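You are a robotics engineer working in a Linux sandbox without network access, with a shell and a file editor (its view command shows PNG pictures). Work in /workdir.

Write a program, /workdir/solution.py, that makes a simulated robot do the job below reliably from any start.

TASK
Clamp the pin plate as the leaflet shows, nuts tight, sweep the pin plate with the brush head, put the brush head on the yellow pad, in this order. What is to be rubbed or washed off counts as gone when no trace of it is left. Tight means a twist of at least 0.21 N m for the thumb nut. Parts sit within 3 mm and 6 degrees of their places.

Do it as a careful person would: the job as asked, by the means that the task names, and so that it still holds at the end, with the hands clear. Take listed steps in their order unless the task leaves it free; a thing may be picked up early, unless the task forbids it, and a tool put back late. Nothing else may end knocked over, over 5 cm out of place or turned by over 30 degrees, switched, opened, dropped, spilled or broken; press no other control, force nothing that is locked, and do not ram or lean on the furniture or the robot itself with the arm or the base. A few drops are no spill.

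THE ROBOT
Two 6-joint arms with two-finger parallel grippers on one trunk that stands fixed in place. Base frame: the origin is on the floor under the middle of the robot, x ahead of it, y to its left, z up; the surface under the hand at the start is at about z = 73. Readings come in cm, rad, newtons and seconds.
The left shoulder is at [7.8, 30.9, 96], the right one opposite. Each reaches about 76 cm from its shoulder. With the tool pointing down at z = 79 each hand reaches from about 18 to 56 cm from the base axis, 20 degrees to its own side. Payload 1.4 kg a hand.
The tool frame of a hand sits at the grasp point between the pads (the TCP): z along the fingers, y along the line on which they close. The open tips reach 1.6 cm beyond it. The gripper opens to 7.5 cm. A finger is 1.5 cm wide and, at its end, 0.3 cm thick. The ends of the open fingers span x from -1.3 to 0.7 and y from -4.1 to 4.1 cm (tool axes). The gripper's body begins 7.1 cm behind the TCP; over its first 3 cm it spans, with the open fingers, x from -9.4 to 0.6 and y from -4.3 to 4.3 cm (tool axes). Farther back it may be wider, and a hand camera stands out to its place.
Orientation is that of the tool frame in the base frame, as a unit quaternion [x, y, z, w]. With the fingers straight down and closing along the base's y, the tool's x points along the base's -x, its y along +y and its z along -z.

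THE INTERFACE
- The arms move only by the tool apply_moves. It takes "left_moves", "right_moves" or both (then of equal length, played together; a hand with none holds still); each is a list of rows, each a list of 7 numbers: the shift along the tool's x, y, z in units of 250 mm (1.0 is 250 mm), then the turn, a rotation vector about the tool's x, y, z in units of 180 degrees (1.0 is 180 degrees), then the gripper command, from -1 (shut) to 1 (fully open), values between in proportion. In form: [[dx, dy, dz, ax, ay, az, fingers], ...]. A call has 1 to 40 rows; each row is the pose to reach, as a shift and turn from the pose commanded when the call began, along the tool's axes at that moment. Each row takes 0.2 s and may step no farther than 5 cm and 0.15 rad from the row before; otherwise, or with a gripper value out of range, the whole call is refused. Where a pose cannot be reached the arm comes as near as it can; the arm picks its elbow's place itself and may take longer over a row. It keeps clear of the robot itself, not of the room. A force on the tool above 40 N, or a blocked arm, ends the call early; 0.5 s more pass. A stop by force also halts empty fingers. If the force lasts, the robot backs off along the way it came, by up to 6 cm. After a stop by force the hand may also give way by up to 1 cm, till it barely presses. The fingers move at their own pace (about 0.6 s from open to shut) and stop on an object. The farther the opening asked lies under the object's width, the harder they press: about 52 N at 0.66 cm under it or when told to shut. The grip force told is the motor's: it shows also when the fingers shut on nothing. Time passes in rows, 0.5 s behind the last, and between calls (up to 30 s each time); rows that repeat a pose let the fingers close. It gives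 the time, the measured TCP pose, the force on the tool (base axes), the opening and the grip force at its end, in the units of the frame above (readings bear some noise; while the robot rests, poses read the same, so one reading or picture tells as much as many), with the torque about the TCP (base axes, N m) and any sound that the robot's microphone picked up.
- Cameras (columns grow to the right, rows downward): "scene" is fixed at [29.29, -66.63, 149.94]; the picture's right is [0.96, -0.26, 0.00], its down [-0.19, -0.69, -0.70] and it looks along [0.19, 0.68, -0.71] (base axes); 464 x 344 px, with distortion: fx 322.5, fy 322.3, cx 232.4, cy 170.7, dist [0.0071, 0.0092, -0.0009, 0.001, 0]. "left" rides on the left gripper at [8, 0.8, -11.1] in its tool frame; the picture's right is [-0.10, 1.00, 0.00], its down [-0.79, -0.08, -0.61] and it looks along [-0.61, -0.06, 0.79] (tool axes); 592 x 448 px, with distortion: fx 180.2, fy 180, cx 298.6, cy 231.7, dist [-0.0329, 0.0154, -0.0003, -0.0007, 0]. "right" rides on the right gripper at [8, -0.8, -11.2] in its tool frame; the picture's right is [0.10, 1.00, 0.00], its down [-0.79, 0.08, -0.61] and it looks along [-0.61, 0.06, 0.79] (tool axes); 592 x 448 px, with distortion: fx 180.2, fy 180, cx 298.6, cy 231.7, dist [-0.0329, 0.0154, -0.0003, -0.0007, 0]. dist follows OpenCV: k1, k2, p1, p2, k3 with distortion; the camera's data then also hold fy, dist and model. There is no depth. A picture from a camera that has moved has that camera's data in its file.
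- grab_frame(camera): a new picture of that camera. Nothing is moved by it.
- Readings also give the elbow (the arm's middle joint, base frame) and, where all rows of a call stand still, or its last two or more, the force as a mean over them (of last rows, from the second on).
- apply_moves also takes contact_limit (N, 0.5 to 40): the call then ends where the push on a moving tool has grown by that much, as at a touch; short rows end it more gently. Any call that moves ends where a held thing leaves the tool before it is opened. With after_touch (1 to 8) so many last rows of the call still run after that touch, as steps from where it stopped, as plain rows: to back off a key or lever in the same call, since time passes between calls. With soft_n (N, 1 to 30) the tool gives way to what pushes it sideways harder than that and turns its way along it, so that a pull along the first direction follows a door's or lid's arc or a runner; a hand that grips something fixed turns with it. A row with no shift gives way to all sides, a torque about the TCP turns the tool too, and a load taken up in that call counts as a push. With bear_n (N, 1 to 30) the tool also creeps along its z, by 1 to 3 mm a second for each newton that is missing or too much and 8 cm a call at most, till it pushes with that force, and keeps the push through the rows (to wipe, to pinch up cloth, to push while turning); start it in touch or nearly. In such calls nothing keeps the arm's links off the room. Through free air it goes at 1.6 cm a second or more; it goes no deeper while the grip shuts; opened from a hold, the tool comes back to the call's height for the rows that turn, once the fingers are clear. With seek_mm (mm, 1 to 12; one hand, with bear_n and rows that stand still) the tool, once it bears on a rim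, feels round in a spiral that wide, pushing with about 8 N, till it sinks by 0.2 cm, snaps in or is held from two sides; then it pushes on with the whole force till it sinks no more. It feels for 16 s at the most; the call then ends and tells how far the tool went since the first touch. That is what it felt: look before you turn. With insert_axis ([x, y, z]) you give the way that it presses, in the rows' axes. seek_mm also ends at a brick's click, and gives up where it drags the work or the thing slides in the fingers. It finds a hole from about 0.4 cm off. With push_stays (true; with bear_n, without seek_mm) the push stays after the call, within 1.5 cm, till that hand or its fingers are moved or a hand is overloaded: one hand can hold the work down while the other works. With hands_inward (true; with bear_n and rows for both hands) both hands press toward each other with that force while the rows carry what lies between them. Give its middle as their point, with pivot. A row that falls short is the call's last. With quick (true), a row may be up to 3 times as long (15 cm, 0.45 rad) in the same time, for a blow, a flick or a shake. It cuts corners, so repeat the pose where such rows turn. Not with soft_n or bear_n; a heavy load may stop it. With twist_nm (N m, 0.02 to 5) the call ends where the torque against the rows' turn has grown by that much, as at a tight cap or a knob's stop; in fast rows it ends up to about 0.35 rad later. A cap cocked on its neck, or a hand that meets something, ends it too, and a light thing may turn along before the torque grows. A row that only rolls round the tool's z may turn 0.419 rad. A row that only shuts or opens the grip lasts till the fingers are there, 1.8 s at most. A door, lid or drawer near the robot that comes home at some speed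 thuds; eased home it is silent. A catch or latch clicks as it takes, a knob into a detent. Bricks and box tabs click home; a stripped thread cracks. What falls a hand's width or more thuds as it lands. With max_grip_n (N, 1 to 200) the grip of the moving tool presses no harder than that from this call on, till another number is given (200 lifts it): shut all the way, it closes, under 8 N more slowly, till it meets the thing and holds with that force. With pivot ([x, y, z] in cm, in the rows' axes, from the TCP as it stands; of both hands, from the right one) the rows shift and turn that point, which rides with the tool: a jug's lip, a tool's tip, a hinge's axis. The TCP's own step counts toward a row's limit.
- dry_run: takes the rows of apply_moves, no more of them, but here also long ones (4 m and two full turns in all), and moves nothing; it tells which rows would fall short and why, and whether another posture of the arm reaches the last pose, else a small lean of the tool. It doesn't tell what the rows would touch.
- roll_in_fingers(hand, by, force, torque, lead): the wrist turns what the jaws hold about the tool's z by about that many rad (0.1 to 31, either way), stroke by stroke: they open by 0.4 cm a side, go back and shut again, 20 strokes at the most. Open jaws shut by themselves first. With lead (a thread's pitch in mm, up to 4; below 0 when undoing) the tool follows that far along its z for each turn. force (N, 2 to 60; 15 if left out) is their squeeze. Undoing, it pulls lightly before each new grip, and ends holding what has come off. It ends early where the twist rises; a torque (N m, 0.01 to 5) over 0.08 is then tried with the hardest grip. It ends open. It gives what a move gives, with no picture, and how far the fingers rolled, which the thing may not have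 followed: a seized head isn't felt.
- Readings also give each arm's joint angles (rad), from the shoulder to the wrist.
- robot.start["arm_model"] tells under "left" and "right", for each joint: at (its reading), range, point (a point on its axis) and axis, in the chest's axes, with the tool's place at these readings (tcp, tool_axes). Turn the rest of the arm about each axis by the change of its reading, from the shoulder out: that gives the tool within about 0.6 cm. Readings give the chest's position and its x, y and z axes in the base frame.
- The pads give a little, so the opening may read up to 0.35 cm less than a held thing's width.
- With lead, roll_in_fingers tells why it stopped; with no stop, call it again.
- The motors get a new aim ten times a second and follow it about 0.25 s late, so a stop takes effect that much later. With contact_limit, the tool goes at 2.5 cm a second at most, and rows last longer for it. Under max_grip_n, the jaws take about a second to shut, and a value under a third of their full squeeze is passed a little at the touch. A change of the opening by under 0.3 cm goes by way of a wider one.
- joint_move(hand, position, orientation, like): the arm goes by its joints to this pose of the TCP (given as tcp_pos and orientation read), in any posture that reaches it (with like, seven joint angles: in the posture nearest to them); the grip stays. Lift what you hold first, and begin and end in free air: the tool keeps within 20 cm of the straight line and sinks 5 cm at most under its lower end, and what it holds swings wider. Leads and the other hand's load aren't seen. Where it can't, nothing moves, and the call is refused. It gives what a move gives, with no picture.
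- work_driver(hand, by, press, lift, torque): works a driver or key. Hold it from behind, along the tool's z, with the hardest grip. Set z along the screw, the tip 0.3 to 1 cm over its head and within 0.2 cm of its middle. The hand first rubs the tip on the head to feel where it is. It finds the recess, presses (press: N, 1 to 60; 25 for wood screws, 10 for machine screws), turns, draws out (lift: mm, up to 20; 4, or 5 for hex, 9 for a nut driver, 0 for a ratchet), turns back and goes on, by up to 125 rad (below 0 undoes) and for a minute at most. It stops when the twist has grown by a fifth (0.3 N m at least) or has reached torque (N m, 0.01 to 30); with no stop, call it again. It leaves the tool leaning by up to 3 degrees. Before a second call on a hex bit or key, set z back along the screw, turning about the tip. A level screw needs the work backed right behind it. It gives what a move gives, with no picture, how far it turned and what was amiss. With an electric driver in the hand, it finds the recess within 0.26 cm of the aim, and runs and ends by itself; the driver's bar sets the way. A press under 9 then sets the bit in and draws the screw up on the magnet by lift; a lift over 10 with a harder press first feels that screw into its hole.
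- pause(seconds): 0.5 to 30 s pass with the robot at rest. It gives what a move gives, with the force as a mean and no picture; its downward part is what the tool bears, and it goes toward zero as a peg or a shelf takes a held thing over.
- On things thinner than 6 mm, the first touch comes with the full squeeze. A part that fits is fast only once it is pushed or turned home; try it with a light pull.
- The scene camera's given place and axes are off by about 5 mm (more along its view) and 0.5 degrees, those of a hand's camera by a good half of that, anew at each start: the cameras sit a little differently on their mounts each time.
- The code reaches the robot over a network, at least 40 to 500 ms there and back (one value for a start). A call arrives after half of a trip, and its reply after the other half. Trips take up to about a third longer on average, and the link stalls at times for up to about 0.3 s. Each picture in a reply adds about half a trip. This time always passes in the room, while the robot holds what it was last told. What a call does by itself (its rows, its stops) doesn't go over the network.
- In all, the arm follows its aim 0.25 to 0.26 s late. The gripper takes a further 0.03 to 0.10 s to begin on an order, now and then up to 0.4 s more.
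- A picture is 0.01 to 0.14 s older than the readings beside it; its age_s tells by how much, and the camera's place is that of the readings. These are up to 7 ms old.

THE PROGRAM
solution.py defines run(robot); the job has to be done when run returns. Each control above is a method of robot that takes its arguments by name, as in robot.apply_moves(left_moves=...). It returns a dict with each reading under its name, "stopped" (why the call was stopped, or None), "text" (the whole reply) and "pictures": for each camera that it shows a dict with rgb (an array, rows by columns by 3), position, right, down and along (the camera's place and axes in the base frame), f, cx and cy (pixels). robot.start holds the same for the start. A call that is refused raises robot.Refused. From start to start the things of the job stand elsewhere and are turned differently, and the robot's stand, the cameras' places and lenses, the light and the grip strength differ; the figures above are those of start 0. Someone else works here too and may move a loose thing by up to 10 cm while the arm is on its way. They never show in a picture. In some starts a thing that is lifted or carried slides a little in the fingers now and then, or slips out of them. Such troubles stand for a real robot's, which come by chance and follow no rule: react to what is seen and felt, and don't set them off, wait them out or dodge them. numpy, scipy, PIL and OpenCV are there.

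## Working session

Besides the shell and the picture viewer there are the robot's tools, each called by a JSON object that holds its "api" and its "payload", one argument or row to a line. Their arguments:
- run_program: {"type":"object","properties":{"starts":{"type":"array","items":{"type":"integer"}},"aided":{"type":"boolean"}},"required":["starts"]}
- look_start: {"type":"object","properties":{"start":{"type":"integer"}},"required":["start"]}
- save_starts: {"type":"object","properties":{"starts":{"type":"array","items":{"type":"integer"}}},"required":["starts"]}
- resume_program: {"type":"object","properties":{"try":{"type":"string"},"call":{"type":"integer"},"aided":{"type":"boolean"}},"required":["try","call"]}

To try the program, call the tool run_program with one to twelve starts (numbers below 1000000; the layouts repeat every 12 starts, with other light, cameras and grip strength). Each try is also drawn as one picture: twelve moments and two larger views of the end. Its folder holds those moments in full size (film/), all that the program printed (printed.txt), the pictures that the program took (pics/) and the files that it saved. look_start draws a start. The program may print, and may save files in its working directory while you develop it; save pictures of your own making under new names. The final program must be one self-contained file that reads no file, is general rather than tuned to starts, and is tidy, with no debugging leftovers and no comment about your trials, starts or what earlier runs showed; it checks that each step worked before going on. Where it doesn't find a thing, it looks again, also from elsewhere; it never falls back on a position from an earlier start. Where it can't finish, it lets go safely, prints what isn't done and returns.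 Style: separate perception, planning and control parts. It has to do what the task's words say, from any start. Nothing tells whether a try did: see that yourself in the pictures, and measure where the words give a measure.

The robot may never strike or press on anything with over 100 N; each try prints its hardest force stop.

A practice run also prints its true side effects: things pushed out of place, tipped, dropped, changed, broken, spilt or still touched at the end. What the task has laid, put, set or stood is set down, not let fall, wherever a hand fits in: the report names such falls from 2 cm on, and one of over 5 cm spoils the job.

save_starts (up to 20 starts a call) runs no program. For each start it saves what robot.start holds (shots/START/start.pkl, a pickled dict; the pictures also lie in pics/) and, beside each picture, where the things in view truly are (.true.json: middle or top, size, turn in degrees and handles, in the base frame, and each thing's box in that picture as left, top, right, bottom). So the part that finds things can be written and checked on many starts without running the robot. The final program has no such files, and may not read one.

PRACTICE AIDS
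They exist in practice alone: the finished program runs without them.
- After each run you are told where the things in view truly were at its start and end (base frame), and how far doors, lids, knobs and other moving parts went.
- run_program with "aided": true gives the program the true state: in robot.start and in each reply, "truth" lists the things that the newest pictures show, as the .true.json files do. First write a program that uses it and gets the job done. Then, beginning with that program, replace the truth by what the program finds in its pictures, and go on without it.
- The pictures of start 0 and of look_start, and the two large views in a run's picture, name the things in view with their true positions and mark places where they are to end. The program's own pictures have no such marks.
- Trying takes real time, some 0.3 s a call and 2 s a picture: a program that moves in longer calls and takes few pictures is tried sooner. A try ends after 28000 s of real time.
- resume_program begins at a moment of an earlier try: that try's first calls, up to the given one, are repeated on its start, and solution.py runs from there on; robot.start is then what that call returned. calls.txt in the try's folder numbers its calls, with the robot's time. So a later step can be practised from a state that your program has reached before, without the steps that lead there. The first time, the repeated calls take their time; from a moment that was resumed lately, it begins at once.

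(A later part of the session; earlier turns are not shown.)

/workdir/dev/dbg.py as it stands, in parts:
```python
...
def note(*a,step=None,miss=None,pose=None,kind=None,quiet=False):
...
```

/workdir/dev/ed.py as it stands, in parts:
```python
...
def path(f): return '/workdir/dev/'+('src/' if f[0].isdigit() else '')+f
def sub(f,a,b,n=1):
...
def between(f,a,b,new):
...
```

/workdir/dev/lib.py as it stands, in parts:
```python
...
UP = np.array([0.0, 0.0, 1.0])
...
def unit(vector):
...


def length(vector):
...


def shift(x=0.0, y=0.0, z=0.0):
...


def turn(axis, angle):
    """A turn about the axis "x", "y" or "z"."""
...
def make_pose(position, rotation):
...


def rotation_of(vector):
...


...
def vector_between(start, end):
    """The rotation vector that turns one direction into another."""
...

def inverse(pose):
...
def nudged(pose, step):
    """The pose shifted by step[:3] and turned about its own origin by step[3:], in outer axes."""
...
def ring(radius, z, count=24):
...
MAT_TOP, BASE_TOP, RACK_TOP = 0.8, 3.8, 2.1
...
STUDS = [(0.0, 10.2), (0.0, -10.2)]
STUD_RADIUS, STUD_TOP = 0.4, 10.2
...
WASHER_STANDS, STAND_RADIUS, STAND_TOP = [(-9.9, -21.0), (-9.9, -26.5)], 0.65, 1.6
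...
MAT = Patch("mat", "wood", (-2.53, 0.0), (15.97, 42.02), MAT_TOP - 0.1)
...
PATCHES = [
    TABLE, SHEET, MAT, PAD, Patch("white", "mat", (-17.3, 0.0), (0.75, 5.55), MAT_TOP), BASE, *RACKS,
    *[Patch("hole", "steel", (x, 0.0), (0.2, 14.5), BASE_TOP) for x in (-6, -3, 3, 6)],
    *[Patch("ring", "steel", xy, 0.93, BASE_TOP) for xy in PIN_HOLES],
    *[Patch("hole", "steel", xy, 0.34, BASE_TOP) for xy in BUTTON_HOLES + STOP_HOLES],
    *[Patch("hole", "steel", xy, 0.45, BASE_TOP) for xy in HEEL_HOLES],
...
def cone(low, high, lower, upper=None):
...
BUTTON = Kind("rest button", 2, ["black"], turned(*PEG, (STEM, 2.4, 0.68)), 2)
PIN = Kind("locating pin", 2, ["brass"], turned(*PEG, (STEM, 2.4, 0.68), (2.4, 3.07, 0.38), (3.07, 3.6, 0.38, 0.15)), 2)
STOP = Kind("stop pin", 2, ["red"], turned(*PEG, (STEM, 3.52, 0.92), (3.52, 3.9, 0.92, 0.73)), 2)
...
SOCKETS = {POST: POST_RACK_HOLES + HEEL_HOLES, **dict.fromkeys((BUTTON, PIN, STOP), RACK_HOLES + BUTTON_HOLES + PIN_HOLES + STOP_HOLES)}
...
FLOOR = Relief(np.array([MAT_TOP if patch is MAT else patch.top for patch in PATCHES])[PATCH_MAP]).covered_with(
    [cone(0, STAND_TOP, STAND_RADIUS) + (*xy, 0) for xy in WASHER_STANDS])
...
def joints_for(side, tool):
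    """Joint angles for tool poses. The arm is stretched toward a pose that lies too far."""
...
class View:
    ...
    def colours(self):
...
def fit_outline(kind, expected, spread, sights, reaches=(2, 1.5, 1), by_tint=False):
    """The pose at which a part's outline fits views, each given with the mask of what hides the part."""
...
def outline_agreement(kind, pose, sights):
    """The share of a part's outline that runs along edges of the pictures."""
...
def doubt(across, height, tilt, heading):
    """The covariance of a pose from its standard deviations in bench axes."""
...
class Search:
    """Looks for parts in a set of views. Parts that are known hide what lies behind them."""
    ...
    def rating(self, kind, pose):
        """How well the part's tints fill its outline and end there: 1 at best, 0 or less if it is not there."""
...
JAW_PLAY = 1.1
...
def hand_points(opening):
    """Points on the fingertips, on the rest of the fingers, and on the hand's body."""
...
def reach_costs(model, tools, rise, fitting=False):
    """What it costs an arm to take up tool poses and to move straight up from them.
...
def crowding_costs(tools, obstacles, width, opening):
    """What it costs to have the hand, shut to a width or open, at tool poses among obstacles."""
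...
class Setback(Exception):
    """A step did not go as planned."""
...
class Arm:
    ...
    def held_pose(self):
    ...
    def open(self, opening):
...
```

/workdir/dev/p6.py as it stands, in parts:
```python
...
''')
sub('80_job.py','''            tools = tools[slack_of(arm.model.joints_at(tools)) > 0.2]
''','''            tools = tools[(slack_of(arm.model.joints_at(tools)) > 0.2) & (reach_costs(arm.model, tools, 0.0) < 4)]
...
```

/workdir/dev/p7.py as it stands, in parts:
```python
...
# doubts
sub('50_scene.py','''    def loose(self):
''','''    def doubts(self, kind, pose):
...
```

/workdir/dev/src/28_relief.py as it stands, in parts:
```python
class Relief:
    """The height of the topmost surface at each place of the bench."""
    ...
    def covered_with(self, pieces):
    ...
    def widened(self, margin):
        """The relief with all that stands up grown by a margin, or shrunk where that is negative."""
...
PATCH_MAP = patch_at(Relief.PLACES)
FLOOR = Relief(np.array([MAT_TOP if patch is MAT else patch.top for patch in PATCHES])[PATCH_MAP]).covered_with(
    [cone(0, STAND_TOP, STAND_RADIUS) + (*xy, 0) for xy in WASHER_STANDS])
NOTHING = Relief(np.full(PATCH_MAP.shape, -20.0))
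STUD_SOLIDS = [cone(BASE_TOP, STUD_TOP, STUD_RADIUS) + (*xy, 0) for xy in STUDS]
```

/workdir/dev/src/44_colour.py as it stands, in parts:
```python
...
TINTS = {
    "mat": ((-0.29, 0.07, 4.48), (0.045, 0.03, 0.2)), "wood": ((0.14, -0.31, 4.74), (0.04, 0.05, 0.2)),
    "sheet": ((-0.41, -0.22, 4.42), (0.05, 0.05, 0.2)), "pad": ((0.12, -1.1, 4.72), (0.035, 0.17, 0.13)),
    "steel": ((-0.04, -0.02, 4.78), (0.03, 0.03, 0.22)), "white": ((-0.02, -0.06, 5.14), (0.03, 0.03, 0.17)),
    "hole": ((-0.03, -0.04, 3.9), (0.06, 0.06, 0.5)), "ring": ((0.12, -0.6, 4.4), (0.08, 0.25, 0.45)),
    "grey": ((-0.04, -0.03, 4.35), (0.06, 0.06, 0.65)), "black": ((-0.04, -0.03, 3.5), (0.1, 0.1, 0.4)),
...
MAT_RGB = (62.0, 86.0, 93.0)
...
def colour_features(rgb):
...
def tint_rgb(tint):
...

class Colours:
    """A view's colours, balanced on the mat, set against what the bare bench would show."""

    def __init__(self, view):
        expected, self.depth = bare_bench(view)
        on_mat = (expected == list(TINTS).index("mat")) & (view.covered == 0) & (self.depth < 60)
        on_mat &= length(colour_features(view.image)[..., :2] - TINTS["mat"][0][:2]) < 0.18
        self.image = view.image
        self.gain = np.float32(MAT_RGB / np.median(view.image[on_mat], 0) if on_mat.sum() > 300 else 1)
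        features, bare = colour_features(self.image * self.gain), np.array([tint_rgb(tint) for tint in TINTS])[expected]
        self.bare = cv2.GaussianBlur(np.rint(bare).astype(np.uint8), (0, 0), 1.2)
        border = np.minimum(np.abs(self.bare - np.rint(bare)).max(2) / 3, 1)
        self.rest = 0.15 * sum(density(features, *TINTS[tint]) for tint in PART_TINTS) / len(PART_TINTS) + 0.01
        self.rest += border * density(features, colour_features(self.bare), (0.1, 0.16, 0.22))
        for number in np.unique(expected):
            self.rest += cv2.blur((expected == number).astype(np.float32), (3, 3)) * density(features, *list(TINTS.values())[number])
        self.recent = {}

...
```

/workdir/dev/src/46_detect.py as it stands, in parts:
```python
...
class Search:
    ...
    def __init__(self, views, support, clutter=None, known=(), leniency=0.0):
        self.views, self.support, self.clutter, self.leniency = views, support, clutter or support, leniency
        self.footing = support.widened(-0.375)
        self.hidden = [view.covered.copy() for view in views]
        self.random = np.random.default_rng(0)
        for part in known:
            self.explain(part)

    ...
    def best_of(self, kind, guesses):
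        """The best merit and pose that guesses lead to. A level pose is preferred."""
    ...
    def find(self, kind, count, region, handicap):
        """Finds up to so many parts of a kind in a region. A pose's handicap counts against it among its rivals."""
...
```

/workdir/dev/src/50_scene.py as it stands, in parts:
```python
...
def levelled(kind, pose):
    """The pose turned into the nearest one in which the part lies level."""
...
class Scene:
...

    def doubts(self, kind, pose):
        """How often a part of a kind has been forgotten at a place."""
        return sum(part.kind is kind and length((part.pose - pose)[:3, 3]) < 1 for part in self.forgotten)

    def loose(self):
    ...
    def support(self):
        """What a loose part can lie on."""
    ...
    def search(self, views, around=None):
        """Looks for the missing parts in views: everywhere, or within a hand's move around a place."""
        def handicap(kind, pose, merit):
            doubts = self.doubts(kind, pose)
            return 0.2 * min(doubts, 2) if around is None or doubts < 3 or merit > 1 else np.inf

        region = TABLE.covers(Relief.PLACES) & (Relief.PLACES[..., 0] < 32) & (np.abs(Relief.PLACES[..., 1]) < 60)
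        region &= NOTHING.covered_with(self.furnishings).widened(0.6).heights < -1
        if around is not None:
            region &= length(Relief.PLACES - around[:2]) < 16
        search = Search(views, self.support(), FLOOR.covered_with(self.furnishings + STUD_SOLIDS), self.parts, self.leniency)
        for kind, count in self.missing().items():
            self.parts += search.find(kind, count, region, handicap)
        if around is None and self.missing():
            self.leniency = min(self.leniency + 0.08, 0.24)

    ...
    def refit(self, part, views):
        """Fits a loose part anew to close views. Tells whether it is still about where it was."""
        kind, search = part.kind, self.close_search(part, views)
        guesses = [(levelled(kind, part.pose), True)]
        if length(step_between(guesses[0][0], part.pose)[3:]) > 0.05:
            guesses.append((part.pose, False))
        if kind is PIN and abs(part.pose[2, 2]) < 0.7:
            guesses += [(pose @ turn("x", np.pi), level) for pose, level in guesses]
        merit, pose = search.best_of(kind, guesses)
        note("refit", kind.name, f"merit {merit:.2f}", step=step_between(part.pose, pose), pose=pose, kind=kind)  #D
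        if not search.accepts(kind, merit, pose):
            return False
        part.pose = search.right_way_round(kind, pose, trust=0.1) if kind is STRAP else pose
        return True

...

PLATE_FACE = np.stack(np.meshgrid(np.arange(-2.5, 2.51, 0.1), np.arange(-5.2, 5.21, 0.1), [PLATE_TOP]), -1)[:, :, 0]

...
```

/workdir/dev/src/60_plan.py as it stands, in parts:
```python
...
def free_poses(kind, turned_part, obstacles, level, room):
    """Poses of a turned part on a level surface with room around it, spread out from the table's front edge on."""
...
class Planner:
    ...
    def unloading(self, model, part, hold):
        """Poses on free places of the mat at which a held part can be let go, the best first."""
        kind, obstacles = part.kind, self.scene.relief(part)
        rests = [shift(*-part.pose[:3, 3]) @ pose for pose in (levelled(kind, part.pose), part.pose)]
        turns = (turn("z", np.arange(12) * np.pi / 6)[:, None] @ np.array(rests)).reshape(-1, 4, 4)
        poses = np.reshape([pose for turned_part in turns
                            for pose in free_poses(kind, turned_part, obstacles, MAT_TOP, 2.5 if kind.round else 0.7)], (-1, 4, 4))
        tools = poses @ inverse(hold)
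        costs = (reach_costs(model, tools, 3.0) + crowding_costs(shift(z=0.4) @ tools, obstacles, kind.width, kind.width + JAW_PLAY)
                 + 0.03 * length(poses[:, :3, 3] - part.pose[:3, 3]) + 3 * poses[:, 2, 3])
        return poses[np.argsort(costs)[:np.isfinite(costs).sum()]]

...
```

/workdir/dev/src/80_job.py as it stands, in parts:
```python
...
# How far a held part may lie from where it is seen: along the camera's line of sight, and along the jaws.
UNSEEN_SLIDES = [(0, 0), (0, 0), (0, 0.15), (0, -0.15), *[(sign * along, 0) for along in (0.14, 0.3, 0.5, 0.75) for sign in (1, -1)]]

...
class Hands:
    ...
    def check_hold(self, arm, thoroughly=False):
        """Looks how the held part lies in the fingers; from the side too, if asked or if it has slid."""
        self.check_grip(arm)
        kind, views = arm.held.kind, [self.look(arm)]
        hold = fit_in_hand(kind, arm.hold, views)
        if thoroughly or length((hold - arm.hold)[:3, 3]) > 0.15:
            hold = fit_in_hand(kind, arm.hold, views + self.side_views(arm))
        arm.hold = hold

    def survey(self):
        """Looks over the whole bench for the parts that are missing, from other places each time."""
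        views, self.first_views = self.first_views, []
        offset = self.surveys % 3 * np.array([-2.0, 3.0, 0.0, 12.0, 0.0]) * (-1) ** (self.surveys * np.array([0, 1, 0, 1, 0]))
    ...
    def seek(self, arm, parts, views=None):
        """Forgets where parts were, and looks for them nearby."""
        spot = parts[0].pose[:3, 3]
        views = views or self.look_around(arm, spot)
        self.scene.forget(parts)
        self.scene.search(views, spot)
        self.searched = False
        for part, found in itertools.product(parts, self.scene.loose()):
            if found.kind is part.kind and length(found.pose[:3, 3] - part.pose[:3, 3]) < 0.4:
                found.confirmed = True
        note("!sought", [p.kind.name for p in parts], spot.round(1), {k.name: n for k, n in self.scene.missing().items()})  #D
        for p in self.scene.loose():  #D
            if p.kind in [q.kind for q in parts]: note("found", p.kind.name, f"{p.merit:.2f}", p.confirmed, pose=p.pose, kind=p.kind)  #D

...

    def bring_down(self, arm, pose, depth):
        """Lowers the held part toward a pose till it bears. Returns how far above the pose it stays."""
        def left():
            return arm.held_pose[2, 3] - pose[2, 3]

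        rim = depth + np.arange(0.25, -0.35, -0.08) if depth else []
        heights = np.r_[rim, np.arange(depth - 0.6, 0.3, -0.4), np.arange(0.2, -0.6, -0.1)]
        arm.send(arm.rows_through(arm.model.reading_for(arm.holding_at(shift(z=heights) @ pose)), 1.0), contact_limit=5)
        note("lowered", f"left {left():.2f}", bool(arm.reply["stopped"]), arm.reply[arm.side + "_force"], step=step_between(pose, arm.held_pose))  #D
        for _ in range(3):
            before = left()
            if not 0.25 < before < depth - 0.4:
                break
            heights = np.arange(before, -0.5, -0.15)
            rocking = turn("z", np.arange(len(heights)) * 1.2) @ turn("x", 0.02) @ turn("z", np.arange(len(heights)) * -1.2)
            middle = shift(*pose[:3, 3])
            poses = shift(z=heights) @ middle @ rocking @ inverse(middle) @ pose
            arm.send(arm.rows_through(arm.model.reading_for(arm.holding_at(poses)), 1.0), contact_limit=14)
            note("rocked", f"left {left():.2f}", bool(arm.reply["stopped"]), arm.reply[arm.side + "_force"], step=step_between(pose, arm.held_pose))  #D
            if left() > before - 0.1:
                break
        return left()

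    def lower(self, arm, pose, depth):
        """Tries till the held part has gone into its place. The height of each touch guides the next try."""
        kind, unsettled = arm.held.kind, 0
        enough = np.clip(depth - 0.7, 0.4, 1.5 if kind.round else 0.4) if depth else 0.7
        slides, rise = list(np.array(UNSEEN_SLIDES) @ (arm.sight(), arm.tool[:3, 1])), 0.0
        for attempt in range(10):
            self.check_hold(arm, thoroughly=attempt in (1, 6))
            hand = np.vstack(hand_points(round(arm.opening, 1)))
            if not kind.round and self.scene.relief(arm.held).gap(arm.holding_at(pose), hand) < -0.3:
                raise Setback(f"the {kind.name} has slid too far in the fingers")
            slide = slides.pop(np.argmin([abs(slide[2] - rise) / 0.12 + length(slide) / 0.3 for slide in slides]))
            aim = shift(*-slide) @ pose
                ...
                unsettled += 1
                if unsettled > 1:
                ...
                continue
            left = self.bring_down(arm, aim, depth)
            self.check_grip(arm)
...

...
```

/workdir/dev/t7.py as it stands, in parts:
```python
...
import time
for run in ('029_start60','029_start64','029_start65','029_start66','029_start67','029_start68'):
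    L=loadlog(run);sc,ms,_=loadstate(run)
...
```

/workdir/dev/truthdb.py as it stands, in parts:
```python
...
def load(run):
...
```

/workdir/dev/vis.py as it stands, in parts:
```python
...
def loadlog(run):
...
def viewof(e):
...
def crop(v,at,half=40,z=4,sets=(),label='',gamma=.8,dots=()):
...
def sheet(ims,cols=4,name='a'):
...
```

View /workdir/pics/a.png

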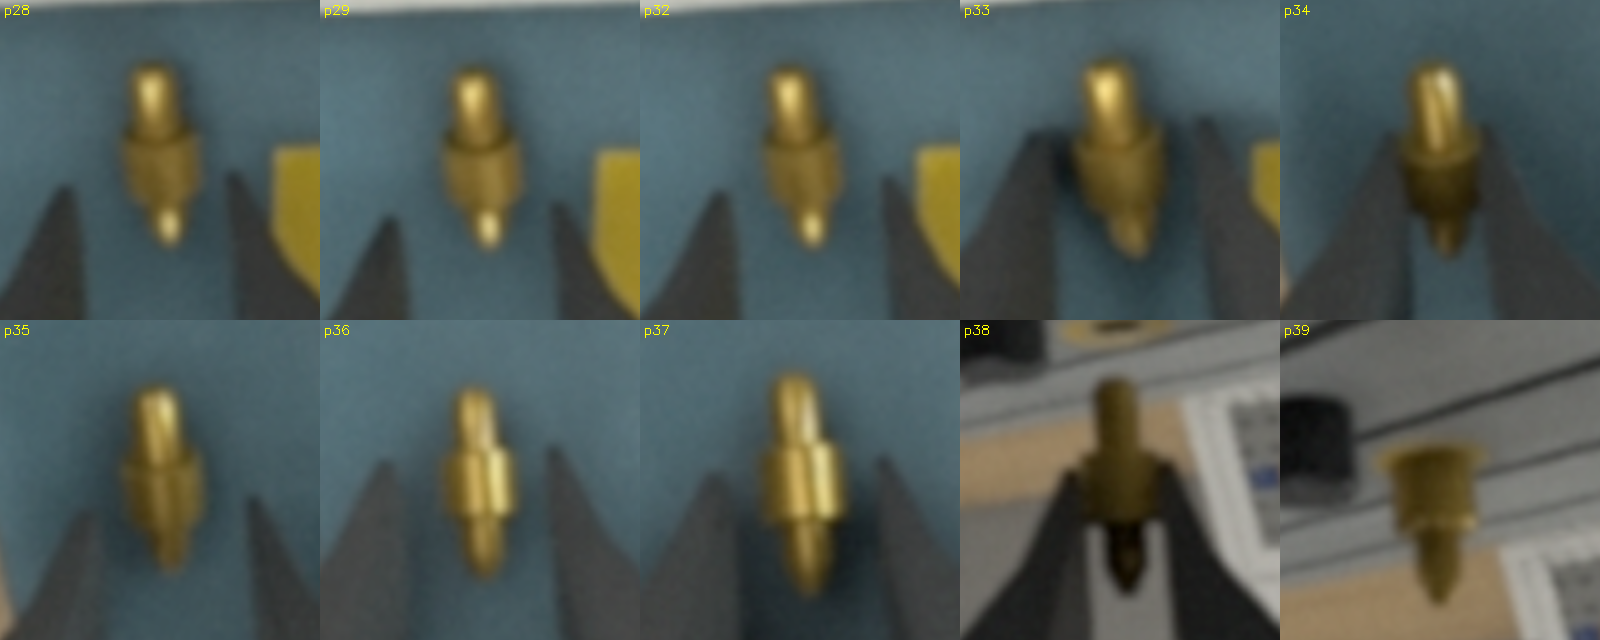

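```bash
cd /workdir/dev; cat > t.py <<'E'
from vis import *
def pose_of(pcs):
    a,b=pcs[0][:24].mean(0),pcs[-1][24:].mean(0);z=unit(b-a)
    return make_pose((a+b)/2,rotation_of(vector_between(UP,z)))
for run in ('028_start53','028_start59','029_start65','031_start71','032_start101'):
    L=loadlog(run);print(run)
    for k,e in enumerate(L[16:70],16):
        for n,pcs in e.get('pieces',[]):
            if len(pcs)==5 and (n.startswith('refit locating') or n.startswith('sits locating') or (n.startswith('  in hand') and e['held']=='locating pin')):
                P=pose_of(pcs)
                if n.startswith('refit') and abs(P[2,2])>.7: continue
                v=viewof(e);s=Search([v],FLOOR);r=[]
                for Q in (P,P@turn('x',np.pi)):
                    Q=fit_outline(PIN,Q,doubt(.1,.1,.03,.03),[(v,v.covered)],(2,1.5,1))
                    r.append((s.rating(PIN,Q),outline_agreement(PIN,Q,[(v,v.covered)])))
                print(f'  p{k} {n[:8]} side-on {length(np.cross(P[:3,2],unit(v.eye-P[:3,3]))):.2f} axis {P[:3,2]} diff {np.subtract(*r)}')
E
OMP_NUM_THREADS=1 python t.py
```

```text
028_start53
  p29   in han side-on 0.61 axis [0.   0.01 1.  ] diff [0.01 0.16]
  p30 sits loc side-on 0.53 axis [0. 0. 1.] diff [-0.04 -0.1 ]
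  p33 sits loc side-on 0.62 axis [0. 0. 1.] diff [-0.   -0.03]
  p34 refit lo side-on 0.87 axis [-1.   -0.05  0.  ] diff [0. 0.]
  p38 refit lo side-on 0.90 axis [ 0.18  0.98 -0.  ] diff [-0.01  0.06]
  p42 refit lo side-on 0.91 axis [0.11 0.99 0.  ] diff [-0.01  0.02]
  p46 refit lo side-on 0.90 axis [ 0.27  0.96 -0.  ] diff [0.   0.08]
  p47 refit lo side-on 0.87 axis [ 0.29  0.96 -0.  ] diff [-0.   0.1]
  p48   in han side-on 0.87 axis [-0.49  0.87 -0.  ] diff [0.01 0.13]
  p49 refit lo side-on 0.90 axis [-0.5   0.87 -0.  ] diff [0.   0.16]
  p50 refit lo side-on 1.00 axis [-0.49  0.87  0.  ] diff [0.   0.14]
  p51 refit lo side-on 1.00 axis [-0.49  0.87  0.  ] diff [0.01 0.18]
  p52   in han side-on 1.00 axis [-0.01  0.01  1.  ] diff [0.02 0.16]
  p53 sits loc side-on 0.96 axis [0. 0. 1.] diff [0.01 0.  ]
028_start59
  p39   in han side-on 0.77 axis [-0.    0.01  1.  ] diff [0.01 0.16]
  p41 sits loc side-on 0.68 axis [0. 0. 1.] diff [0.01 0.08]
  p42 refit lo side-on 0.88 axis [-1.    0.07  0.  ] diff [-0.01 -0.01]
  p43 refit lo side-on 0.83 axis [ 1.  -0.1 -0. ] diff [0.02 0.04]
  p44   in han side-on 0.87 axis [-0.    1.    0.01] diff [0.03 0.04]
  p46 refit lo side-on 0.88 axis [-0.41 -0.91 -0.  ] diff [0.02 0.11]
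  p47 refit lo side-on 0.91 axis [-0.4  -0.92 -0.  ] diff [ 0.02 -0.  ]
  p48 refit lo side-on 0.88 axis [-0.4  -0.91 -0.  ] diff [0.01 0.02]
  p49   in han side-on 0.88 axis [-0.48 -0.88 -0.01] diff [0.02 0.06]
  p50 refit lo side-on 0.89 axis [-0.49 -0.87 -0.  ] diff [0.   0.04]
  p51 refit lo side-on 1.00 axis [-0.48 -0.88  0.  ] diff [0.  0.1]
  p52 refit lo side-on 1.00 axis [-0.49 -0.87  0.  ] diff [0.01 0.17]
  p53   in han side-on 1.00 axis [ 0.   -0.01  1.  ] diff [0.02 0.28]
  p54 sits loc side-on 0.97 axis [0. 0. 1.] diff [ 0.04 -0.01]
029_start65
  p26   in han side-on 0.61 axis [0.   0.01 1.  ] diff [-0.01  0.14]
  p27 sits loc side-on 0.53 axis [0. 0. 1.] diff [-0.02  0.05]
  p28 refit lo side-on 0.88 axis [1.   0.05 0.  ] diff [0.01 0.14]
  p29 refit lo side-on 0.83 axis [1.   0.04 0.  ] diff [0.01 0.11]
  p30   in han side-on 0.83 axis [ 0.01 -1.    0.  ] diff [0.03 0.23]
  p31 refit lo side-on 0.87 axis [-0. -1.  0.] diff [0.01 0.13]
  p32 refit lo side-on 1.00 axis [ 0.01 -1.    0.  ] diff [0.01 0.11]
  p33 refit lo side-on 1.00 axis [ 0.01 -1.    0.  ] diff [0.02 0.1 ]
  p34   in han side-on 1.00 axis [ 0.   -0.01  1.  ] diff [0.02 0.26]
  p35   in han side-on 1.00 axis [ 0. -0.  1.] diff [0.01 0.28]
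  p37 sits loc side-on 0.97 axis [0. 0. 1.] diff [0.04 0.13]
031_start71
  p26   in han side-on 0.79 axis [ 0. -0.  1.] diff [0.   0.11]
  p27 sits loc side-on 0.70 axis [0. 0. 1.] diff [-0.02  0.08]
  p28 refit lo side-on 0.87 axis [ 1.   -0.08  0.  ] diff [0.01 0.04]
  p29 refit lo side-on 0.83 axis [ 1.   -0.09 -0.  ] diff [ 0.01 -0.05]
  p30   in han side-on 0.83 axis [-0.  1.  0.] diff [0.01 0.21]
  p31 refit lo side-on 0.87 axis [0.01 1.   0.  ] diff [0.01 0.12]
  p32 refit lo side-on 1.00 axis [-0.01  1.    0.  ] diff [0.01 0.08]
  p33 refit lo side-on 1.00 axis [-0.02  1.    0.  ] diff [0.01 0.15]
  p34   in han side-on 1.00 axis [0.01 0.   1.  ] diff [0.02 0.22]
  p35 sits loc side-on 0.96 axis [0. 0. 1.] diff [0.02 0.09]
032_start101
  p26   in han side-on 0.59 axis [0. 0. 1.] diff [-0.02  0.09]
  p27 sits loc side-on 0.50 axis [0. 0. 1.] diff [-0.01  0.05]
  p28 refit lo side-on 0.88 axis [-1.   -0.06 -0.  ] diff [-0.01 -0.03]
  p29 refit lo side-on 0.85 axis [1.   0.07 0.  ] diff [0.01 0.03]
  p30 refit lo side-on 0.88 axis [-1.   -0.06 -0.  ] diff [-0.01  0.06]
  p31 refit lo side-on 0.84 axis [1.   0.02 0.  ] diff [0.02 0.06]
  p32 refit lo side-on 0.88 axis [ 1.   -0.01  0.  ] diff [0.02 0.01]
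  p33 refit lo side-on 0.85 axis [1.   0.01 0.  ] diff [0.02 0.2 ]
  p34   in han side-on 0.85 axis [ 0.01 -1.   -0.  ] diff [0.01 0.2 ]
  p35 refit lo side-on 0.88 axis [ 0.01 -1.    0.  ] diff [0.   0.03]
  p36 refit lo side-on 1.00 axis [-0.01 -1.   -0.  ] diff [0.   0.11]
  p37 refit lo side-on 1.00 axis [-0.01 -1.    0.  ] diff [0.02 0.07]
  p38   in han side-on 1.00 axis [ 0.01 -0.01  1.  ] diff [0.03 0.32]
  p39 sits loc side-on 0.96 axis [0. 0. 1.] diff [-0.03 -0.  ]
```

```bash
cd /workdir/runs; awk '$1>=165 && $1<=215' 032_start97/notes.txt | cut -c1-150; echo; awk '$1>=317 && $1<=360' 032_start97/notes.txt | cut -c1-150
```

```text
 165 p39  shut 1.76 1.84
 169 p40    in hand 1 [0.73] mm [ 0.2 -0.2  0. ] deg [ 0.  0. -0.] at [ 4.  -2.8  6.9] tilt 1
 170 p40     settle [ 0.4 -0.9 -0.5]
 171 p40     settle [-0.2 -1.1 -1.5]
 172 p40     settle [-1.3  1.2 -0.4]
 173 p40     settle [-0.2  1.1  0.6]
 174 p40  lowered left 1.27 True [0.7, -1.1, 0.4] mm [ 6.4 -4.1 12.7] deg [-1.7 -1.8  0.3]
 177 p41    in hand 1 [0.65] mm [ 0. -0. -0.] deg [ 0. -0. -0.] at [ 3.9 -2.9  6.8] tilt 0
 181 p42    in hand 2 [0.31, 0.76] mm [ 0.9 -0.1  1.3] deg [-0.  0.  0.] at [ 4.  -2.9  6.6] tilt 0
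 182 p42     settle [-1.3  0.4 -0.8]
 183 p42     settle [-0.5  0.8 -1.1]
 184 p42     settle [-0.1  0.3 -1. ]
 185 p42  lowered left 1.04 True [-0.1, 0.8, 0.1] mm [ 4.6 -4.2 10.4] deg [-1.1 -1.3  0.4]
 188 p43    in hand 1 [0.37] mm [-0.5  0.1 -0.3] deg [ 0.  0. -0.] at [ 3.9 -2.8  6.9] tilt 0
 189 p43     settle [-1.   0.  -1.9]
 190 p43     settle [ 0.2 -0.8  0.2]
 191 p43  lowered left 1.08 True [0.3, 1.2, 0.2] mm [ 6.7 -4.8 10.8] deg [-1.7 -2.2  0.6]
 194 p44    in hand 1 [0.73] mm [-0.7  0.  -0.6] deg [-0.  0.  0.] at [ 3.8 -2.8  6.9] tilt 1
 195 p44     settle [-0.1  1.  -1.3]
 196 p44     settle [0.3 0.7 0.2]
 197 p44  lowered left 1.22 True [1.1, -0.5, 0.2] mm [ 6.7 -5.5 12.2] deg [-1.5 -2.1  0.5]
 201 p45    in hand 1 [0.7] mm [-0.  -0.  -0.1] deg [ 0.  0. -0.] at [ 3.9 -2.8  6.8] tilt 0
 202 p45     settle [-0.9  1.1 -2.5]
 203 p45     settle [-0.7  0.4  0.2]
 204 p45  lowered left 1.17 True [0.7, -0.1, -0.8] mm [ 5.3 -3.8 11.7] deg [-0.9 -1.5  0.6]
 207 p46    in hand 1 [0.74] mm [ 0. -0. -0.] deg [-0. -0.  0.] at [ 3.9 -2.9  6.9] tilt 0
 208 p46     settle [-1.9  0.5 -1.3]
 209 p46     settle [-1.2 -0.1  0.1]
 210 p46     settle [-0.4  0.3 -1.4]
 211 p46     settle [ 0.6 -0.2  0.2]
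 212 p46  lowered left 1.23 True [0.5, -0.1, 0.2] mm [ 6.  -4.9 12.3] deg [-1.7 -1.5  0.6]

 317 p65  shut 2.08 2.14
 321 p66    in hand 1 [0.7] mm [0.2 0.1 0.4] deg [-0. -0.  0.] at [-0.3 13.2  9.8] tilt 1
 322 p66     settle [-0.2 -1.4 -1.7]
 323 p66     settle [-0.8 -0.6 -0.6]
 324 p66     settle [-0.2 -1.2 -1.2]
 325 p66     settle [-0.1 -0.4  0.4]
 326 p66  lowered left 1.11 True [0.3, 0.1, 1.3] mm [-0.7 -0.1 11.1] deg [-0.6 -0.1 -0.2]
 329 p67    in hand 1 [0.45] mm [ 0.5 -0.2  0.2] deg [-0.  0.  0.] at [-0.  13.1  6.9] tilt 1
 333 p68    in hand 2 [0.46, 0.13] mm [-0.2 -0.3  0.1] deg [-0. -0.  0.] at [-0.  13.1  7. ] tilt 1
 334 p68     settle [-0.4 -3.   1.4]
 335 p68     settle [-0.3 -1.2  0.5]
 336 p68     settle [-0.1 -1.3 -2. ]
 337 p68     settle [ 0.  -1.6 -2.3]
 338 p68  lowered left 0.99 True [0.3, -0.5, 1.7] mm [ 0.  -0.4  9.9] deg [-1.4  0.1 -0.4]
 341 p69    in hand 1 [0.51] mm [-0.  -0.  -0.1] deg [-0.  0.  0.] at [ 0.1 13.4  7.1] tilt 0
 342 p69     settle [ 0.2 -0.4  0.6]
 343 p69  lowered left 1.21 True [-2.5, -1.1, 0.0] mm [ 1.7  1.4 12.1] deg [ 0.3 -0.4 -0.4]
 346 p70    in hand 1 [0.48] mm [ 0.1 -0.   0.1] deg [-0. -0.  0.] at [ 0.1 13.5  7.1] tilt 0
 347 p70     settle [1.5 0.6 0.6]
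 348 p70     settle [ 1.6 -0.2  0. ]
 349 p70     settle [ 1.4 -0.5  0.7]
 350 p70     settle [ 1.5 -0.5 -0.5]
 351 p70  lowered left 1.23 True [1.6, -0.4, 1.7] mm [ 1.7 -0.7 12.3] deg [-0.1 -1.3 -0.6]
 354 p71    in hand 1 [0.51] mm [-0.   0.2  0.1] deg [-0.  0.  0.] at [ 0.1 13.2  7. ] tilt 1
 355 p71     settle [ 1.5 -2.4 -1.6]
 356 p71     settle [ 1.  -2.7  0. ]
 357 p71     settle [ 0.5 -1.   0.7]
 358 p71     settle [0.8 0.1 1. ]
 359 p71  lowered left 1.09 True [-1.1, -3.5, 1.7] mm [ 0.3  1.3 10.9] deg [-0.4 -0.8 -0.5]
```

```bash
cd /workdir/dev; cat > t.py <<'E'
from vis import *
L=loadlog('032_start97')
ims=[]
for k,h in ((41,(3.9,-2.8)),(42,(3.9,-2.8)),(47,(3.9,-2.8)),(48,(3.9,-2.8)),(67,(0,13.4)),(68,(0,13.4)),(73,(0,13.4)),(74,(0,13.4))):
    e=L[k];v=viewof(e);j=k if k%2==0 and k<60 or k in(68,74) else k+1
    pcs=[p for n,p in L[j]['pieces'] if 'in hand' in n][-1]
    print(k,e['side'],round(e['share'],2),round(e['surprise'],1),v.eye,joints_for(e['side'],e['reading']))
    dots=list(ring(.36 if k<60 else .47,BASE_TOP,8)+(*h,0))+[(x,y,BASE_TOP) for x in (-3.2,-2.8,2.8,3.2,5.8,6.2) for y in np.arange(-14,14.1,1.)]
    ims.append(crop(v,(*h,5),45,5,[pcs],f'p{k}',dots=dots))
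sheet(ims,4)
E
OMP_NUM_THREADS=1 python t.py
```

```text
41 left 0.65 3.0 [-9.72  1.62  6.41] [-0.71  0.72  1.94 -0.55 -0.38 -0.26]
42 right 0.8 1.7 [ -1.55 -23.19  21.17] [ 0.25  0.46  1.69  0.09 -0.3  -0.21]
47 left 0.68 3.9 [-9.68  1.76  6.39] [-0.71  0.72  1.94 -0.55 -0.38 -0.26]
48 right 0.86 0.5 [ -6.52 -20.91  20.92] [ 0.33  0.33  1.89 -0.01 -0.03 -0.02]
67 right 0.75 7.2 [-2.95 -0.45 11.8 ] [ 0.76  1.12  0.86  0.57 -0.34 -0.44]
68 left 0.82 2.2 [-21.94  25.63  20.82] [-0.25 -0.43  2.53  0.34  0.74  0.68]
73 right 0.84 2.6 [-2.95 -0.36 11.94] [ 0.76  1.12  0.86  0.56 -0.34 -0.44]
74 left 0.83 1.4 [-21.65  25.78  21.11] [-0.24 -0.43  2.52  0.37  0.76  0.71]
```

View /workdir/pics/a.png

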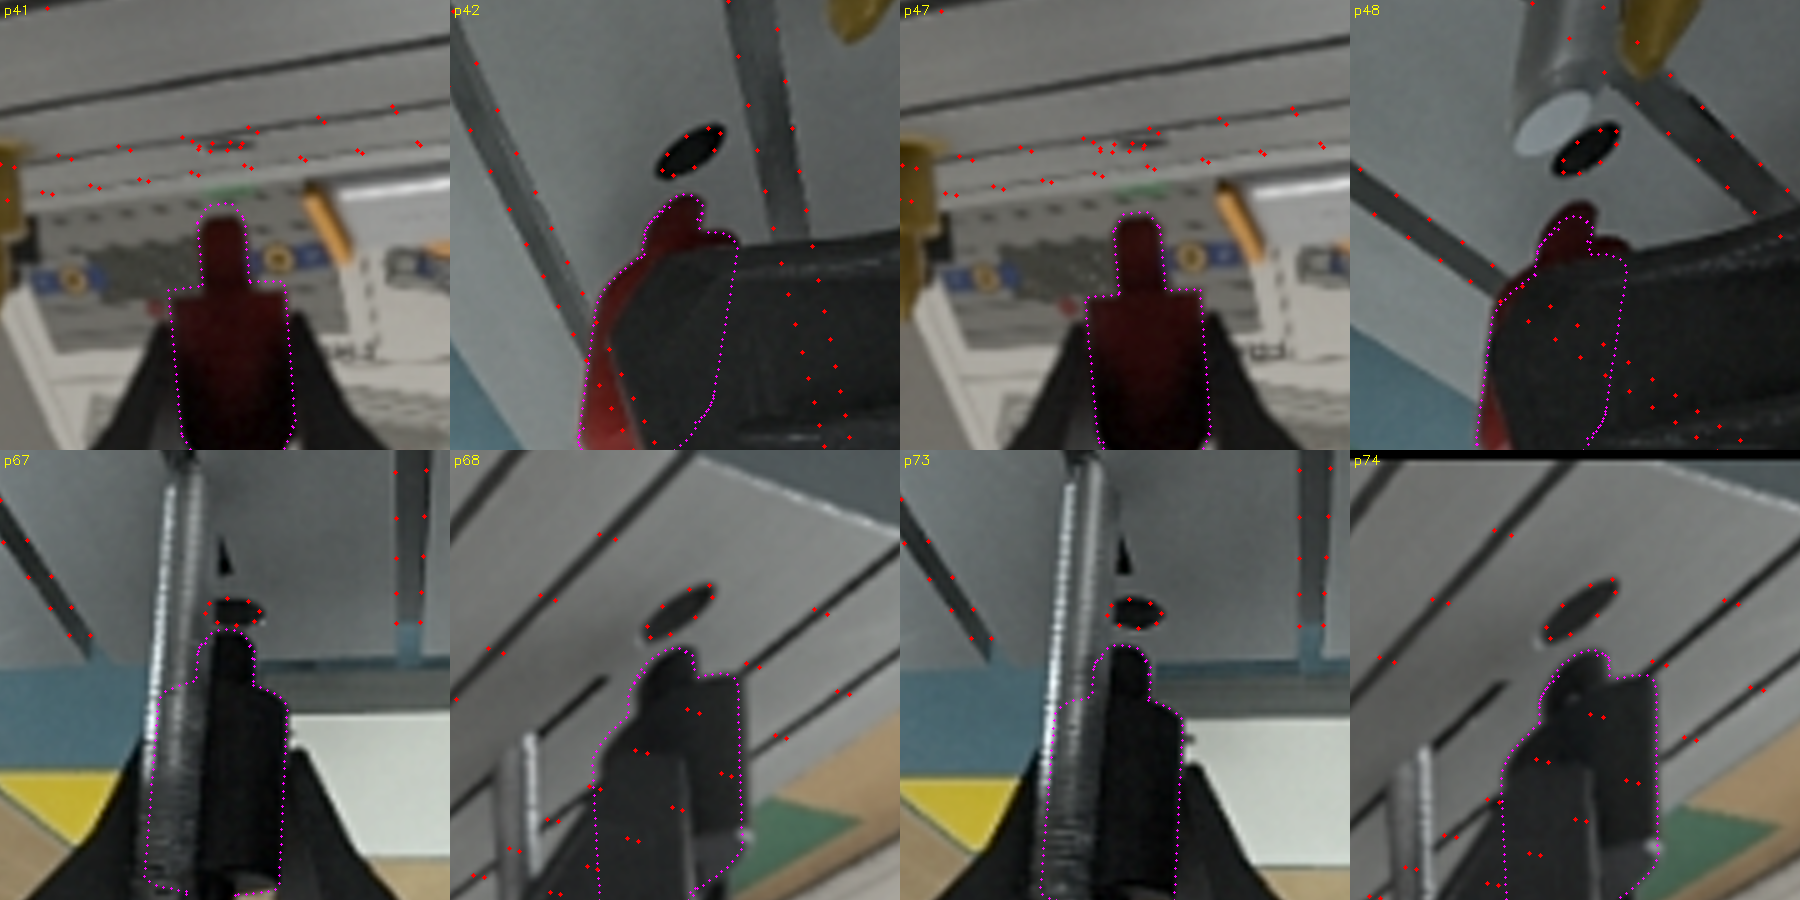

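```bash
cd /workdir/dev; cat ed.py; cat tdet2.py; echo ------; cat tdet3.py; grep -n "gain\|STAND" src/*.py | cut -c1-170
```

```text
import os
def path(f): return '/workdir/dev/'+('src/' if f[0].isdigit() else '')+f
def sub(f,a,b,n=1):
    f=path(f);s=open(f).read()
    assert s.count(a)>=1,(f,a)
    assert n==0 or s.count(a)==1,('several',f,a)
    open(f,'w').write(s.replace(a,b))
def between(f,a,b,new):
    f=path(f);s=open(f).read();i=s.index(a);j=s.index(b,i) if b else len(s)
    open(f,'w').write(s[:i]+new+s[j:])
"""first-survey detection on logged runs, against truth"""
from vis import *
import sys,time,lib
def alltruth(L,n=16):
    T={}
    for e in L[:n]:
        for t in [t for t in e['truth'] or [] if 'centre' in t]:
            p=place(inverse(e['BT']),t['centre'])
            if not any(k[0]==t['name'] and length(p-v[0])<.5 for k,v in T.items()): T[(t['name'],len(T))]=(p,t['tilt'])
    return [(k[0],*v) for k,v in T.items()]
if __name__=='__main__':
  for r in sys.argv[1:]:
    L=loadlog(r)[:16];V=[viewof(e) for e in L if e['share']>=.3];t=time.time()
    sc=Scene();sc.furnishings=find_furnishings(V);sc.search(V);TT=[x for x in alltruth(L) if x[0] in KN]
    print(r,len(sc.parts),f'{time.time()-t:.0f}s',{k.name:n for k,n in sc.missing().items()})
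    for p in sc.parts:
        d,tl=min([(length(q-p.pose[:3,3]),tl) for n,q,tl in TT if n==p.kind.name],default=(99,0));tilt=np.degrees(np.arccos(p.pose[2,2].clip(-1,1)))
        dt=abs(tilt-tl);dt=min(dt,abs(180-tilt-tl)) if p.kind.reversible else dt
        if d>.3 or dt>5: print('    ',p.kind.name,p.pose[:3,3].round(1),f'tilt {tilt:.0f}',f'err {d:.2f} true tilt {tl}' if d<5 else 'NO TRUTH')
    for n,q,tl in TT:
        if not any(p.kind.name==n and length(q-p.pose[:3,3])<1 for p in sc.parts): print('     MISSED',n,q.round(1),tl)
------
from truthdb import *
import sys,time
PO=pickle.load(open('po.pkl','rb'))
for L in map(int,sys.argv[1:]):
    V=[viewof(e) for e in loadlog(f'011_start{24+L}')];t=time.time();sc=Scene();sc.furnishings=find_furnishings(V);sc.search(V);parts=sc.parts;print('L',L,len(parts),f'{time.time()-t:.1f}s')
    for p in parts:
        c=[(length(T[:3,3]-p.pose[:3,3]),T,tl) for n,T,tl in PO[L] if n==p.kind.name];tilt=np.degrees(np.arccos(p.pose[2,2].clip(-1,1)))
        d,T,tl=min(c,key=lambda e:e[0]) if c else (99,None,0)
        dt=abs(tilt-tl);dt=min(dt,abs(180-tilt-tl)) if p.kind.reversible else dt
        if (d>.2 and p.kind not in(NUT,BRUSH)) or (d<5 and d>.2) or (dt>4 and (d<5 or p.kind is not BRUSH)): print('   ',p.kind.name,p.pose[:3,3].round(1),f'tilt {tilt:.0f}',f'err {d:.2f} true tilt {tl}' if d<5 else 'no truth')
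    for n,T,tl in PO[L]:
        if not any(p.kind.name==n and length(T[:3,3]-p.pose[:3,3])<1 for p in parts): print('    MISSED',n,T[:3,3],tl)
src/20_bench.py:20:WASHER_STANDS, STAND_RADIUS, STAND_TOP = [(-9.9, -21.0), (-9.9, -26.5)], 0.65, 1.6
src/27_parts.py:75:    """One part. It is confirmed once it has been doubted and then found again at the same place."""
src/28_relief.py:48:    [cone(0, STAND_TOP, STAND_RADIUS) + (*xy, 0) for xy in WASHER_STANDS])
src/40_view.py:38:        gain = 1 + k1 * r2 + k2 * r2 * r2
src/40_view.py:39:        bent = [x * gain + 2 * p1 * x * y + p2 * (r2 + 2 * x * x),
src/40_view.py:40:                y * gain + 2 * p2 * x * y + p1 * (r2 + 2 * y * y)]
src/40_view.py:290:        gain = self.spread @ slopes.T
src/40_view.py:291:        self.state = self.state + gain @ np.linalg.solve(spread, step)
src/40_view.py:292:        self.spread = self.spread - gain @ information @ np.linalg.solve(np.eye(6) + spread @ information, gain.T)
src/44_colour.py:68:    """A view's colours, balanced on the mat, set against what the bare bench would show."""
src/44_colour.py:75:        self.gain = np.float32(MAT_RGB / np.median(view.image[on_mat], 0) if on_mat.sum() > 300 else 1)
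src/44_colour.py:76:        features, bare = colour_features(self.image * self.gain), np.array([tint_rgb(tint) for tint in TINTS])[expected]
src/44_colour.py:87:        features, bare, (middle, spread) = colour_features(self.image * self.gain), np.float32(self.bare), TINTS[tint]
src/46_detect.py:113:        if kind is WASHER and length(spot - WASHER_STANDS).min() < 1.6:
src/46_detect.py:114:            guesses.append((shift(*min(WASHER_STANDS, key=lambda stand: length(spot - stand)), STAND_TOP + kind.half[2]), True))
src/46_detect.py:171:            if kind is WASHER and not level and length(pose[:2, 3] - WASHER_STANDS).min() < 0.6:
src/46_detect.py:172:                pose, level = self.refined(kind, shift(*pose[:2, 3], STAND_TOP + kind.half[2]), True), True
src/46_detect.py:206:        """Finds up to so many parts of a kind in a region. A pose's handicap counts against it among its rivals."""
src/60_plan.py:214:        """A move or a shove. A part that could not be taken at its place time and again is pushed elsewhere first."""
src/70_arm.py:66:        """The torque (N m) against a clockwise turn about the vertical."""
src/70_arm.py:211:        """A view from the hand's camera. One in which the bench is not recognised is taken again."""
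```

```bash
cd /workdir/dev; cat > p9.py <<'E'
from ed import *
# exposure and colour cast as an offset of the logarithms
between('44_colour.py','        on_mat = (expected ==','        self.bare = cv2','''        self.image, bare = view.image, np.array([tint_rgb(tint) for tint in TINTS])[expected]
        self.balance = colour_balance(self.image, bare, expected, (view.covered == 0) & (self.depth < 60))
        features = colour_features(self.image) + self.balance
''')
sub('44_colour.py','colour_features(self.image * self.gain), np.float32','colour_features(self.image) + self.balance, np.float32')
sub('44_colour.py','''class Colours:''','''def colour_balance(image, bare, expected, near):
    """What makes up for a camera's exposure and cast: judged on the mat, or else on the rest of the bench."""
    features = colour_features(image)
    on_mat = expected == list(TINTS).index("mat")
    lack = colour_features(np.where(on_mat[..., None], MAT_RGB, bare)) - features
    plain = near & (length(lack[..., :2]) < 0.18) & (expected != list(TINTS).index("grey"))
    for pixels in (plain & on_mat, plain):
        if pixels.sum() > 300:
            return np.median(lack[pixels], 0)
    return np.zeros(3, np.float32)


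class Colours:''')
# the washers' stands stay whole
sub('28_relief.py','''FLOOR = Relief(np.array([MAT_TOP if patch is MAT else patch.top for patch in PATCHES])[PATCH_MAP]).covered_with(
    [cone(0, STAND_TOP, STAND_RADIUS) + (*xy, 0) for xy in WASHER_STANDS])
NOTHING = Relief(np.full(PATCH_MAP.shape, -20.0))
STUD_SOLIDS = [cone(BASE_TOP, STUD_TOP, STUD_RADIUS) + (*xy, 0) for xy in STUDS]
''','''STAND_SOLIDS = [cone(0, STAND_TOP, STAND_RADIUS) + (*xy, 0) for xy in WASHER_STANDS]
STUD_SOLIDS = [cone(BASE_TOP, STUD_TOP, STUD_RADIUS) + (*xy, 0) for xy in STUDS]
PATCH_TOPS = np.array([MAT_TOP if patch is MAT else patch.top for patch in PATCHES])
FLOOR = Relief(PATCH_TOPS[PATCH_MAP]).covered_with(STAND_SOLIDS)
NOTHING = Relief(np.full(PATCH_MAP.shape, -20.0))
''')
sub('46_detect.py','self.footing = support.widened(-0.375)','self.footing = support.widened(-0.375).covered_with(STAND_SOLIDS)')
# a part that any search finds where it was doubted is confirmed
sub('50_scene.py','''            self.parts += search.find(kind, count, region, handicap)
''','''            for part in search.find(kind, count, region, handicap):
                part.confirmed = self.doubts(kind, part.pose, within=0.4) > 0
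                self.parts.append(part)
''')
sub('50_scene.py','def doubts(self, kind, pose):','def doubts(self, kind, pose, within=1.0):')
sub('50_scene.py','[:3, 3]) < 1 for part in self.forgotten','[:3, 3]) < within for part in self.forgotten')
between('80_job.py','        for part, found in itertools.product(parts, self.scene.loose()):','        note("!sought"','')
# the two ends of a pin
sub('50_scene.py','''        if kind is PIN and abs(part.pose[2, 2]) < 0.7:
            guesses += [(pose @ turn("x", np.pi), level) for pose, level in guesses]
        merit, pose = search.best_of(kind, guesses)
''','''        merit, pose = search.best_of(kind, guesses)
        if kind is PIN and abs(part.pose[2, 2]) < 0.7:
            rival = search.best_of(kind, [(guess @ turn("x", np.pi), level) for guess, level in guesses])
            merit, pose = rival if rival[0] > merit + 0.04 else (merit, pose)
''')
sub('50_scene.py','''PLATE_FACE = ''','''def end_for_end(kind, pose, view):
    """Whether a view shows a part clearly the other way round than its pose says."""
    sights = [(view, view.covered)]
    fits = [fit_outline(kind, guess, doubt(0.1, 0.1, 0.03, 0.03), sights) for guess in (pose, pose @ turn("x", np.pi))]
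    return outline_agreement(kind, fits[1], sights) > outline_agreement(kind, fits[0], sights) + 0.1


PLATE_FACE = ''')
sub('80_job.py','''        arm.hold = hold

    def survey''','''        arm.hold = hold
        if kind is PIN and end_for_end(kind, views[0].tool @ hold, views[0]):
            arm.hold = hold @ turn("x", np.pi)

    def survey''')
sub('80_job.py','''            hand = np.vstack(hand_points(round(arm.opening, 1)))
''','''            hand = np.vstack(hand_points(round(arm.opening, 1)))
            if arm.held_pose[:3, 2] @ pose[:3, 2] < 0:
                raise Setback(f"the {kind.name} is the wrong way round")
''')
# more insistent tries
sub('80_job.py','''UNSEEN_SLIDES = [(0, 0), (0, 0), (0, 0.15), (0, -0.15), *[(sign * along, 0) for along in (0.14, 0.3, 0.5, 0.75) for sign in (1, -1)]]''',
'''UNSEEN_SLIDES = [sign * np.array(slide) for sign in (1, -1)
                 for slide in ((0, 0), (0, 0.15), (0, 0.3), (0.14, 0), (0.3, 0), (0.5, 0), (0.75, 0))]''')
sub('80_job.py','for attempt in range(10):','for attempt in range(11):')
sub('80_job.py','''    def bring_down(self, arm, pose, depth):
        """Lowers the held part toward a pose till it bears. Returns how far above the pose it stays."""''',
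'''    def bring_down(self, arm, pose, depth, entered):
        """Lowers the held part toward a pose till it bears, and rocks it on if it has entered by so much.

        Returns how far above the pose it stays.
        """''')
sub('80_job.py','if not 0.25 < before < depth - 0.4:','if not 0.25 < before < depth - entered:')
sub('80_job.py','left = self.bring_down(arm, aim, depth)','left = self.bring_down(arm, aim, depth, entered=0.15 if attempt > 1 and kind in SOCKETS else 0.4)')
# pegs can be laid down
between('60_plan.py','        rests = [shift(*-part.pose[:3, 3]) @ pose for pose in (levelled','        return poses[np.argsort(costs)','''        rests = [levelled(kind, part.pose), part.pose]
        if kind in SOCKETS and abs(part.pose[2, 2]) > 0.7:
            jaws = (part.pose @ inverse(hold))[:3, 1]
            rests += [levelled(kind, nudged(part.pose, np.r_[0, 0, 0, sign * jaws * np.pi / 2])) for sign in (-1, 1)]
        turns = turn("z", np.arange(12) * np.pi / 6)[:, None] @ shift(*-part.pose[:3, 3]) @ np.array(rests)
        poses = np.reshape([pose for turned_part in turns.reshape(-1, 4, 4)
                            for pose in free_poses(kind, turned_part, obstacles, MAT_TOP, 2.5 if kind.round else 0.7)], (-1, 4, 4))
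        tools = poses @ inverse(hold)
        costs = (reach_costs(model, tools, 3.0) + crowding_costs(shift(z=0.4) @ tools, obstacles, kind.width, kind.width + JAW_PLAY)
                 + 0.03 * length(poses[:, :3, 3] - part.pose[:3, 3]) + 3 * poses[:, 2, 3] - 8 * poses[:, 2, 2] * (kind in SOCKETS))
''')
E
python p9.py && ./mk.sh e0.py && cat > t.py <<'E'
from vis import *
L=loadlog('032_start104')
P=shift(16.8,29.7,1.8)
for k in (30,31,32,33,48,66):
    v=viewof(L[k]);s=Search([v],FLOOR);print(k,v.colours.balance,v.colours.balance.dtype,round(s.rating(PIN,P),2))
print('shares',np.percentile([e['share'] for e in L if e['side']=='left'],[0,10,50]),np.percentile([e['share'] for e in loadlog('032_start106') if e['side']=='left'],[0,10,50]))
print([s['arms'][0]['model']['calibrations'] for s in pickle.load(open('/workdir/runs/032_start104/log.pkl','rb'))['states'][:2]])
def pose_of(pcs):
    a,b=pcs[0][:24].mean(0),pcs[-1][24:].mean(0);z=unit(b-a)
    return make_pose((a+b)/2,rotation_of(vector_between(UP,z)))
import os
n=bad=hit=0;nl=badl=0
for d in sorted(glob.glob('/workdir/runs/0[23]*')):
    if not os.path.exists(d+'/log.pkl') or d.split('/')[-1]<'026': continue
    L=loadlog(os.path.basename(d))
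    for k,e in enumerate(L[:90]):
        for nm,pcs in e.get('pieces',[]):
            if nm.startswith('  in hand 1') and e['held']=='locating pin':
                P=pose_of(pcs);v=viewof(e);f=end_for_end(PIN,P,v);n+=1;bad+=f;hit+=end_for_end(PIN,P@turn('x',np.pi),v)
                if f: print('false alarm',d,k,P[:3,2])
print(n,'views; false alarms',bad,'caught when flipped',hit)
E
OMP_NUM_THREADS=1 python t.py
```

```text
30 [-0.02  0.04  0.85] float32 0.6
31 [-0.04  0.04  0.72] float32 0.58
32 [-0.03  0.04  0.74] float32 0.61
33 [-0.02  0.04  0.81] float32 0.62
48 [-0.02  0.04  0.85] float32 0.58
66 [-0.02  0.04  0.77] float32 0.56
shares [0.47 0.57 0.73] [0.59 0.65 0.75]
[1, 5]
false alarm /workdir/runs/032_start104 28 [-0.  0.  1.]
72 views; false alarms 1 caught when flipped 42
```

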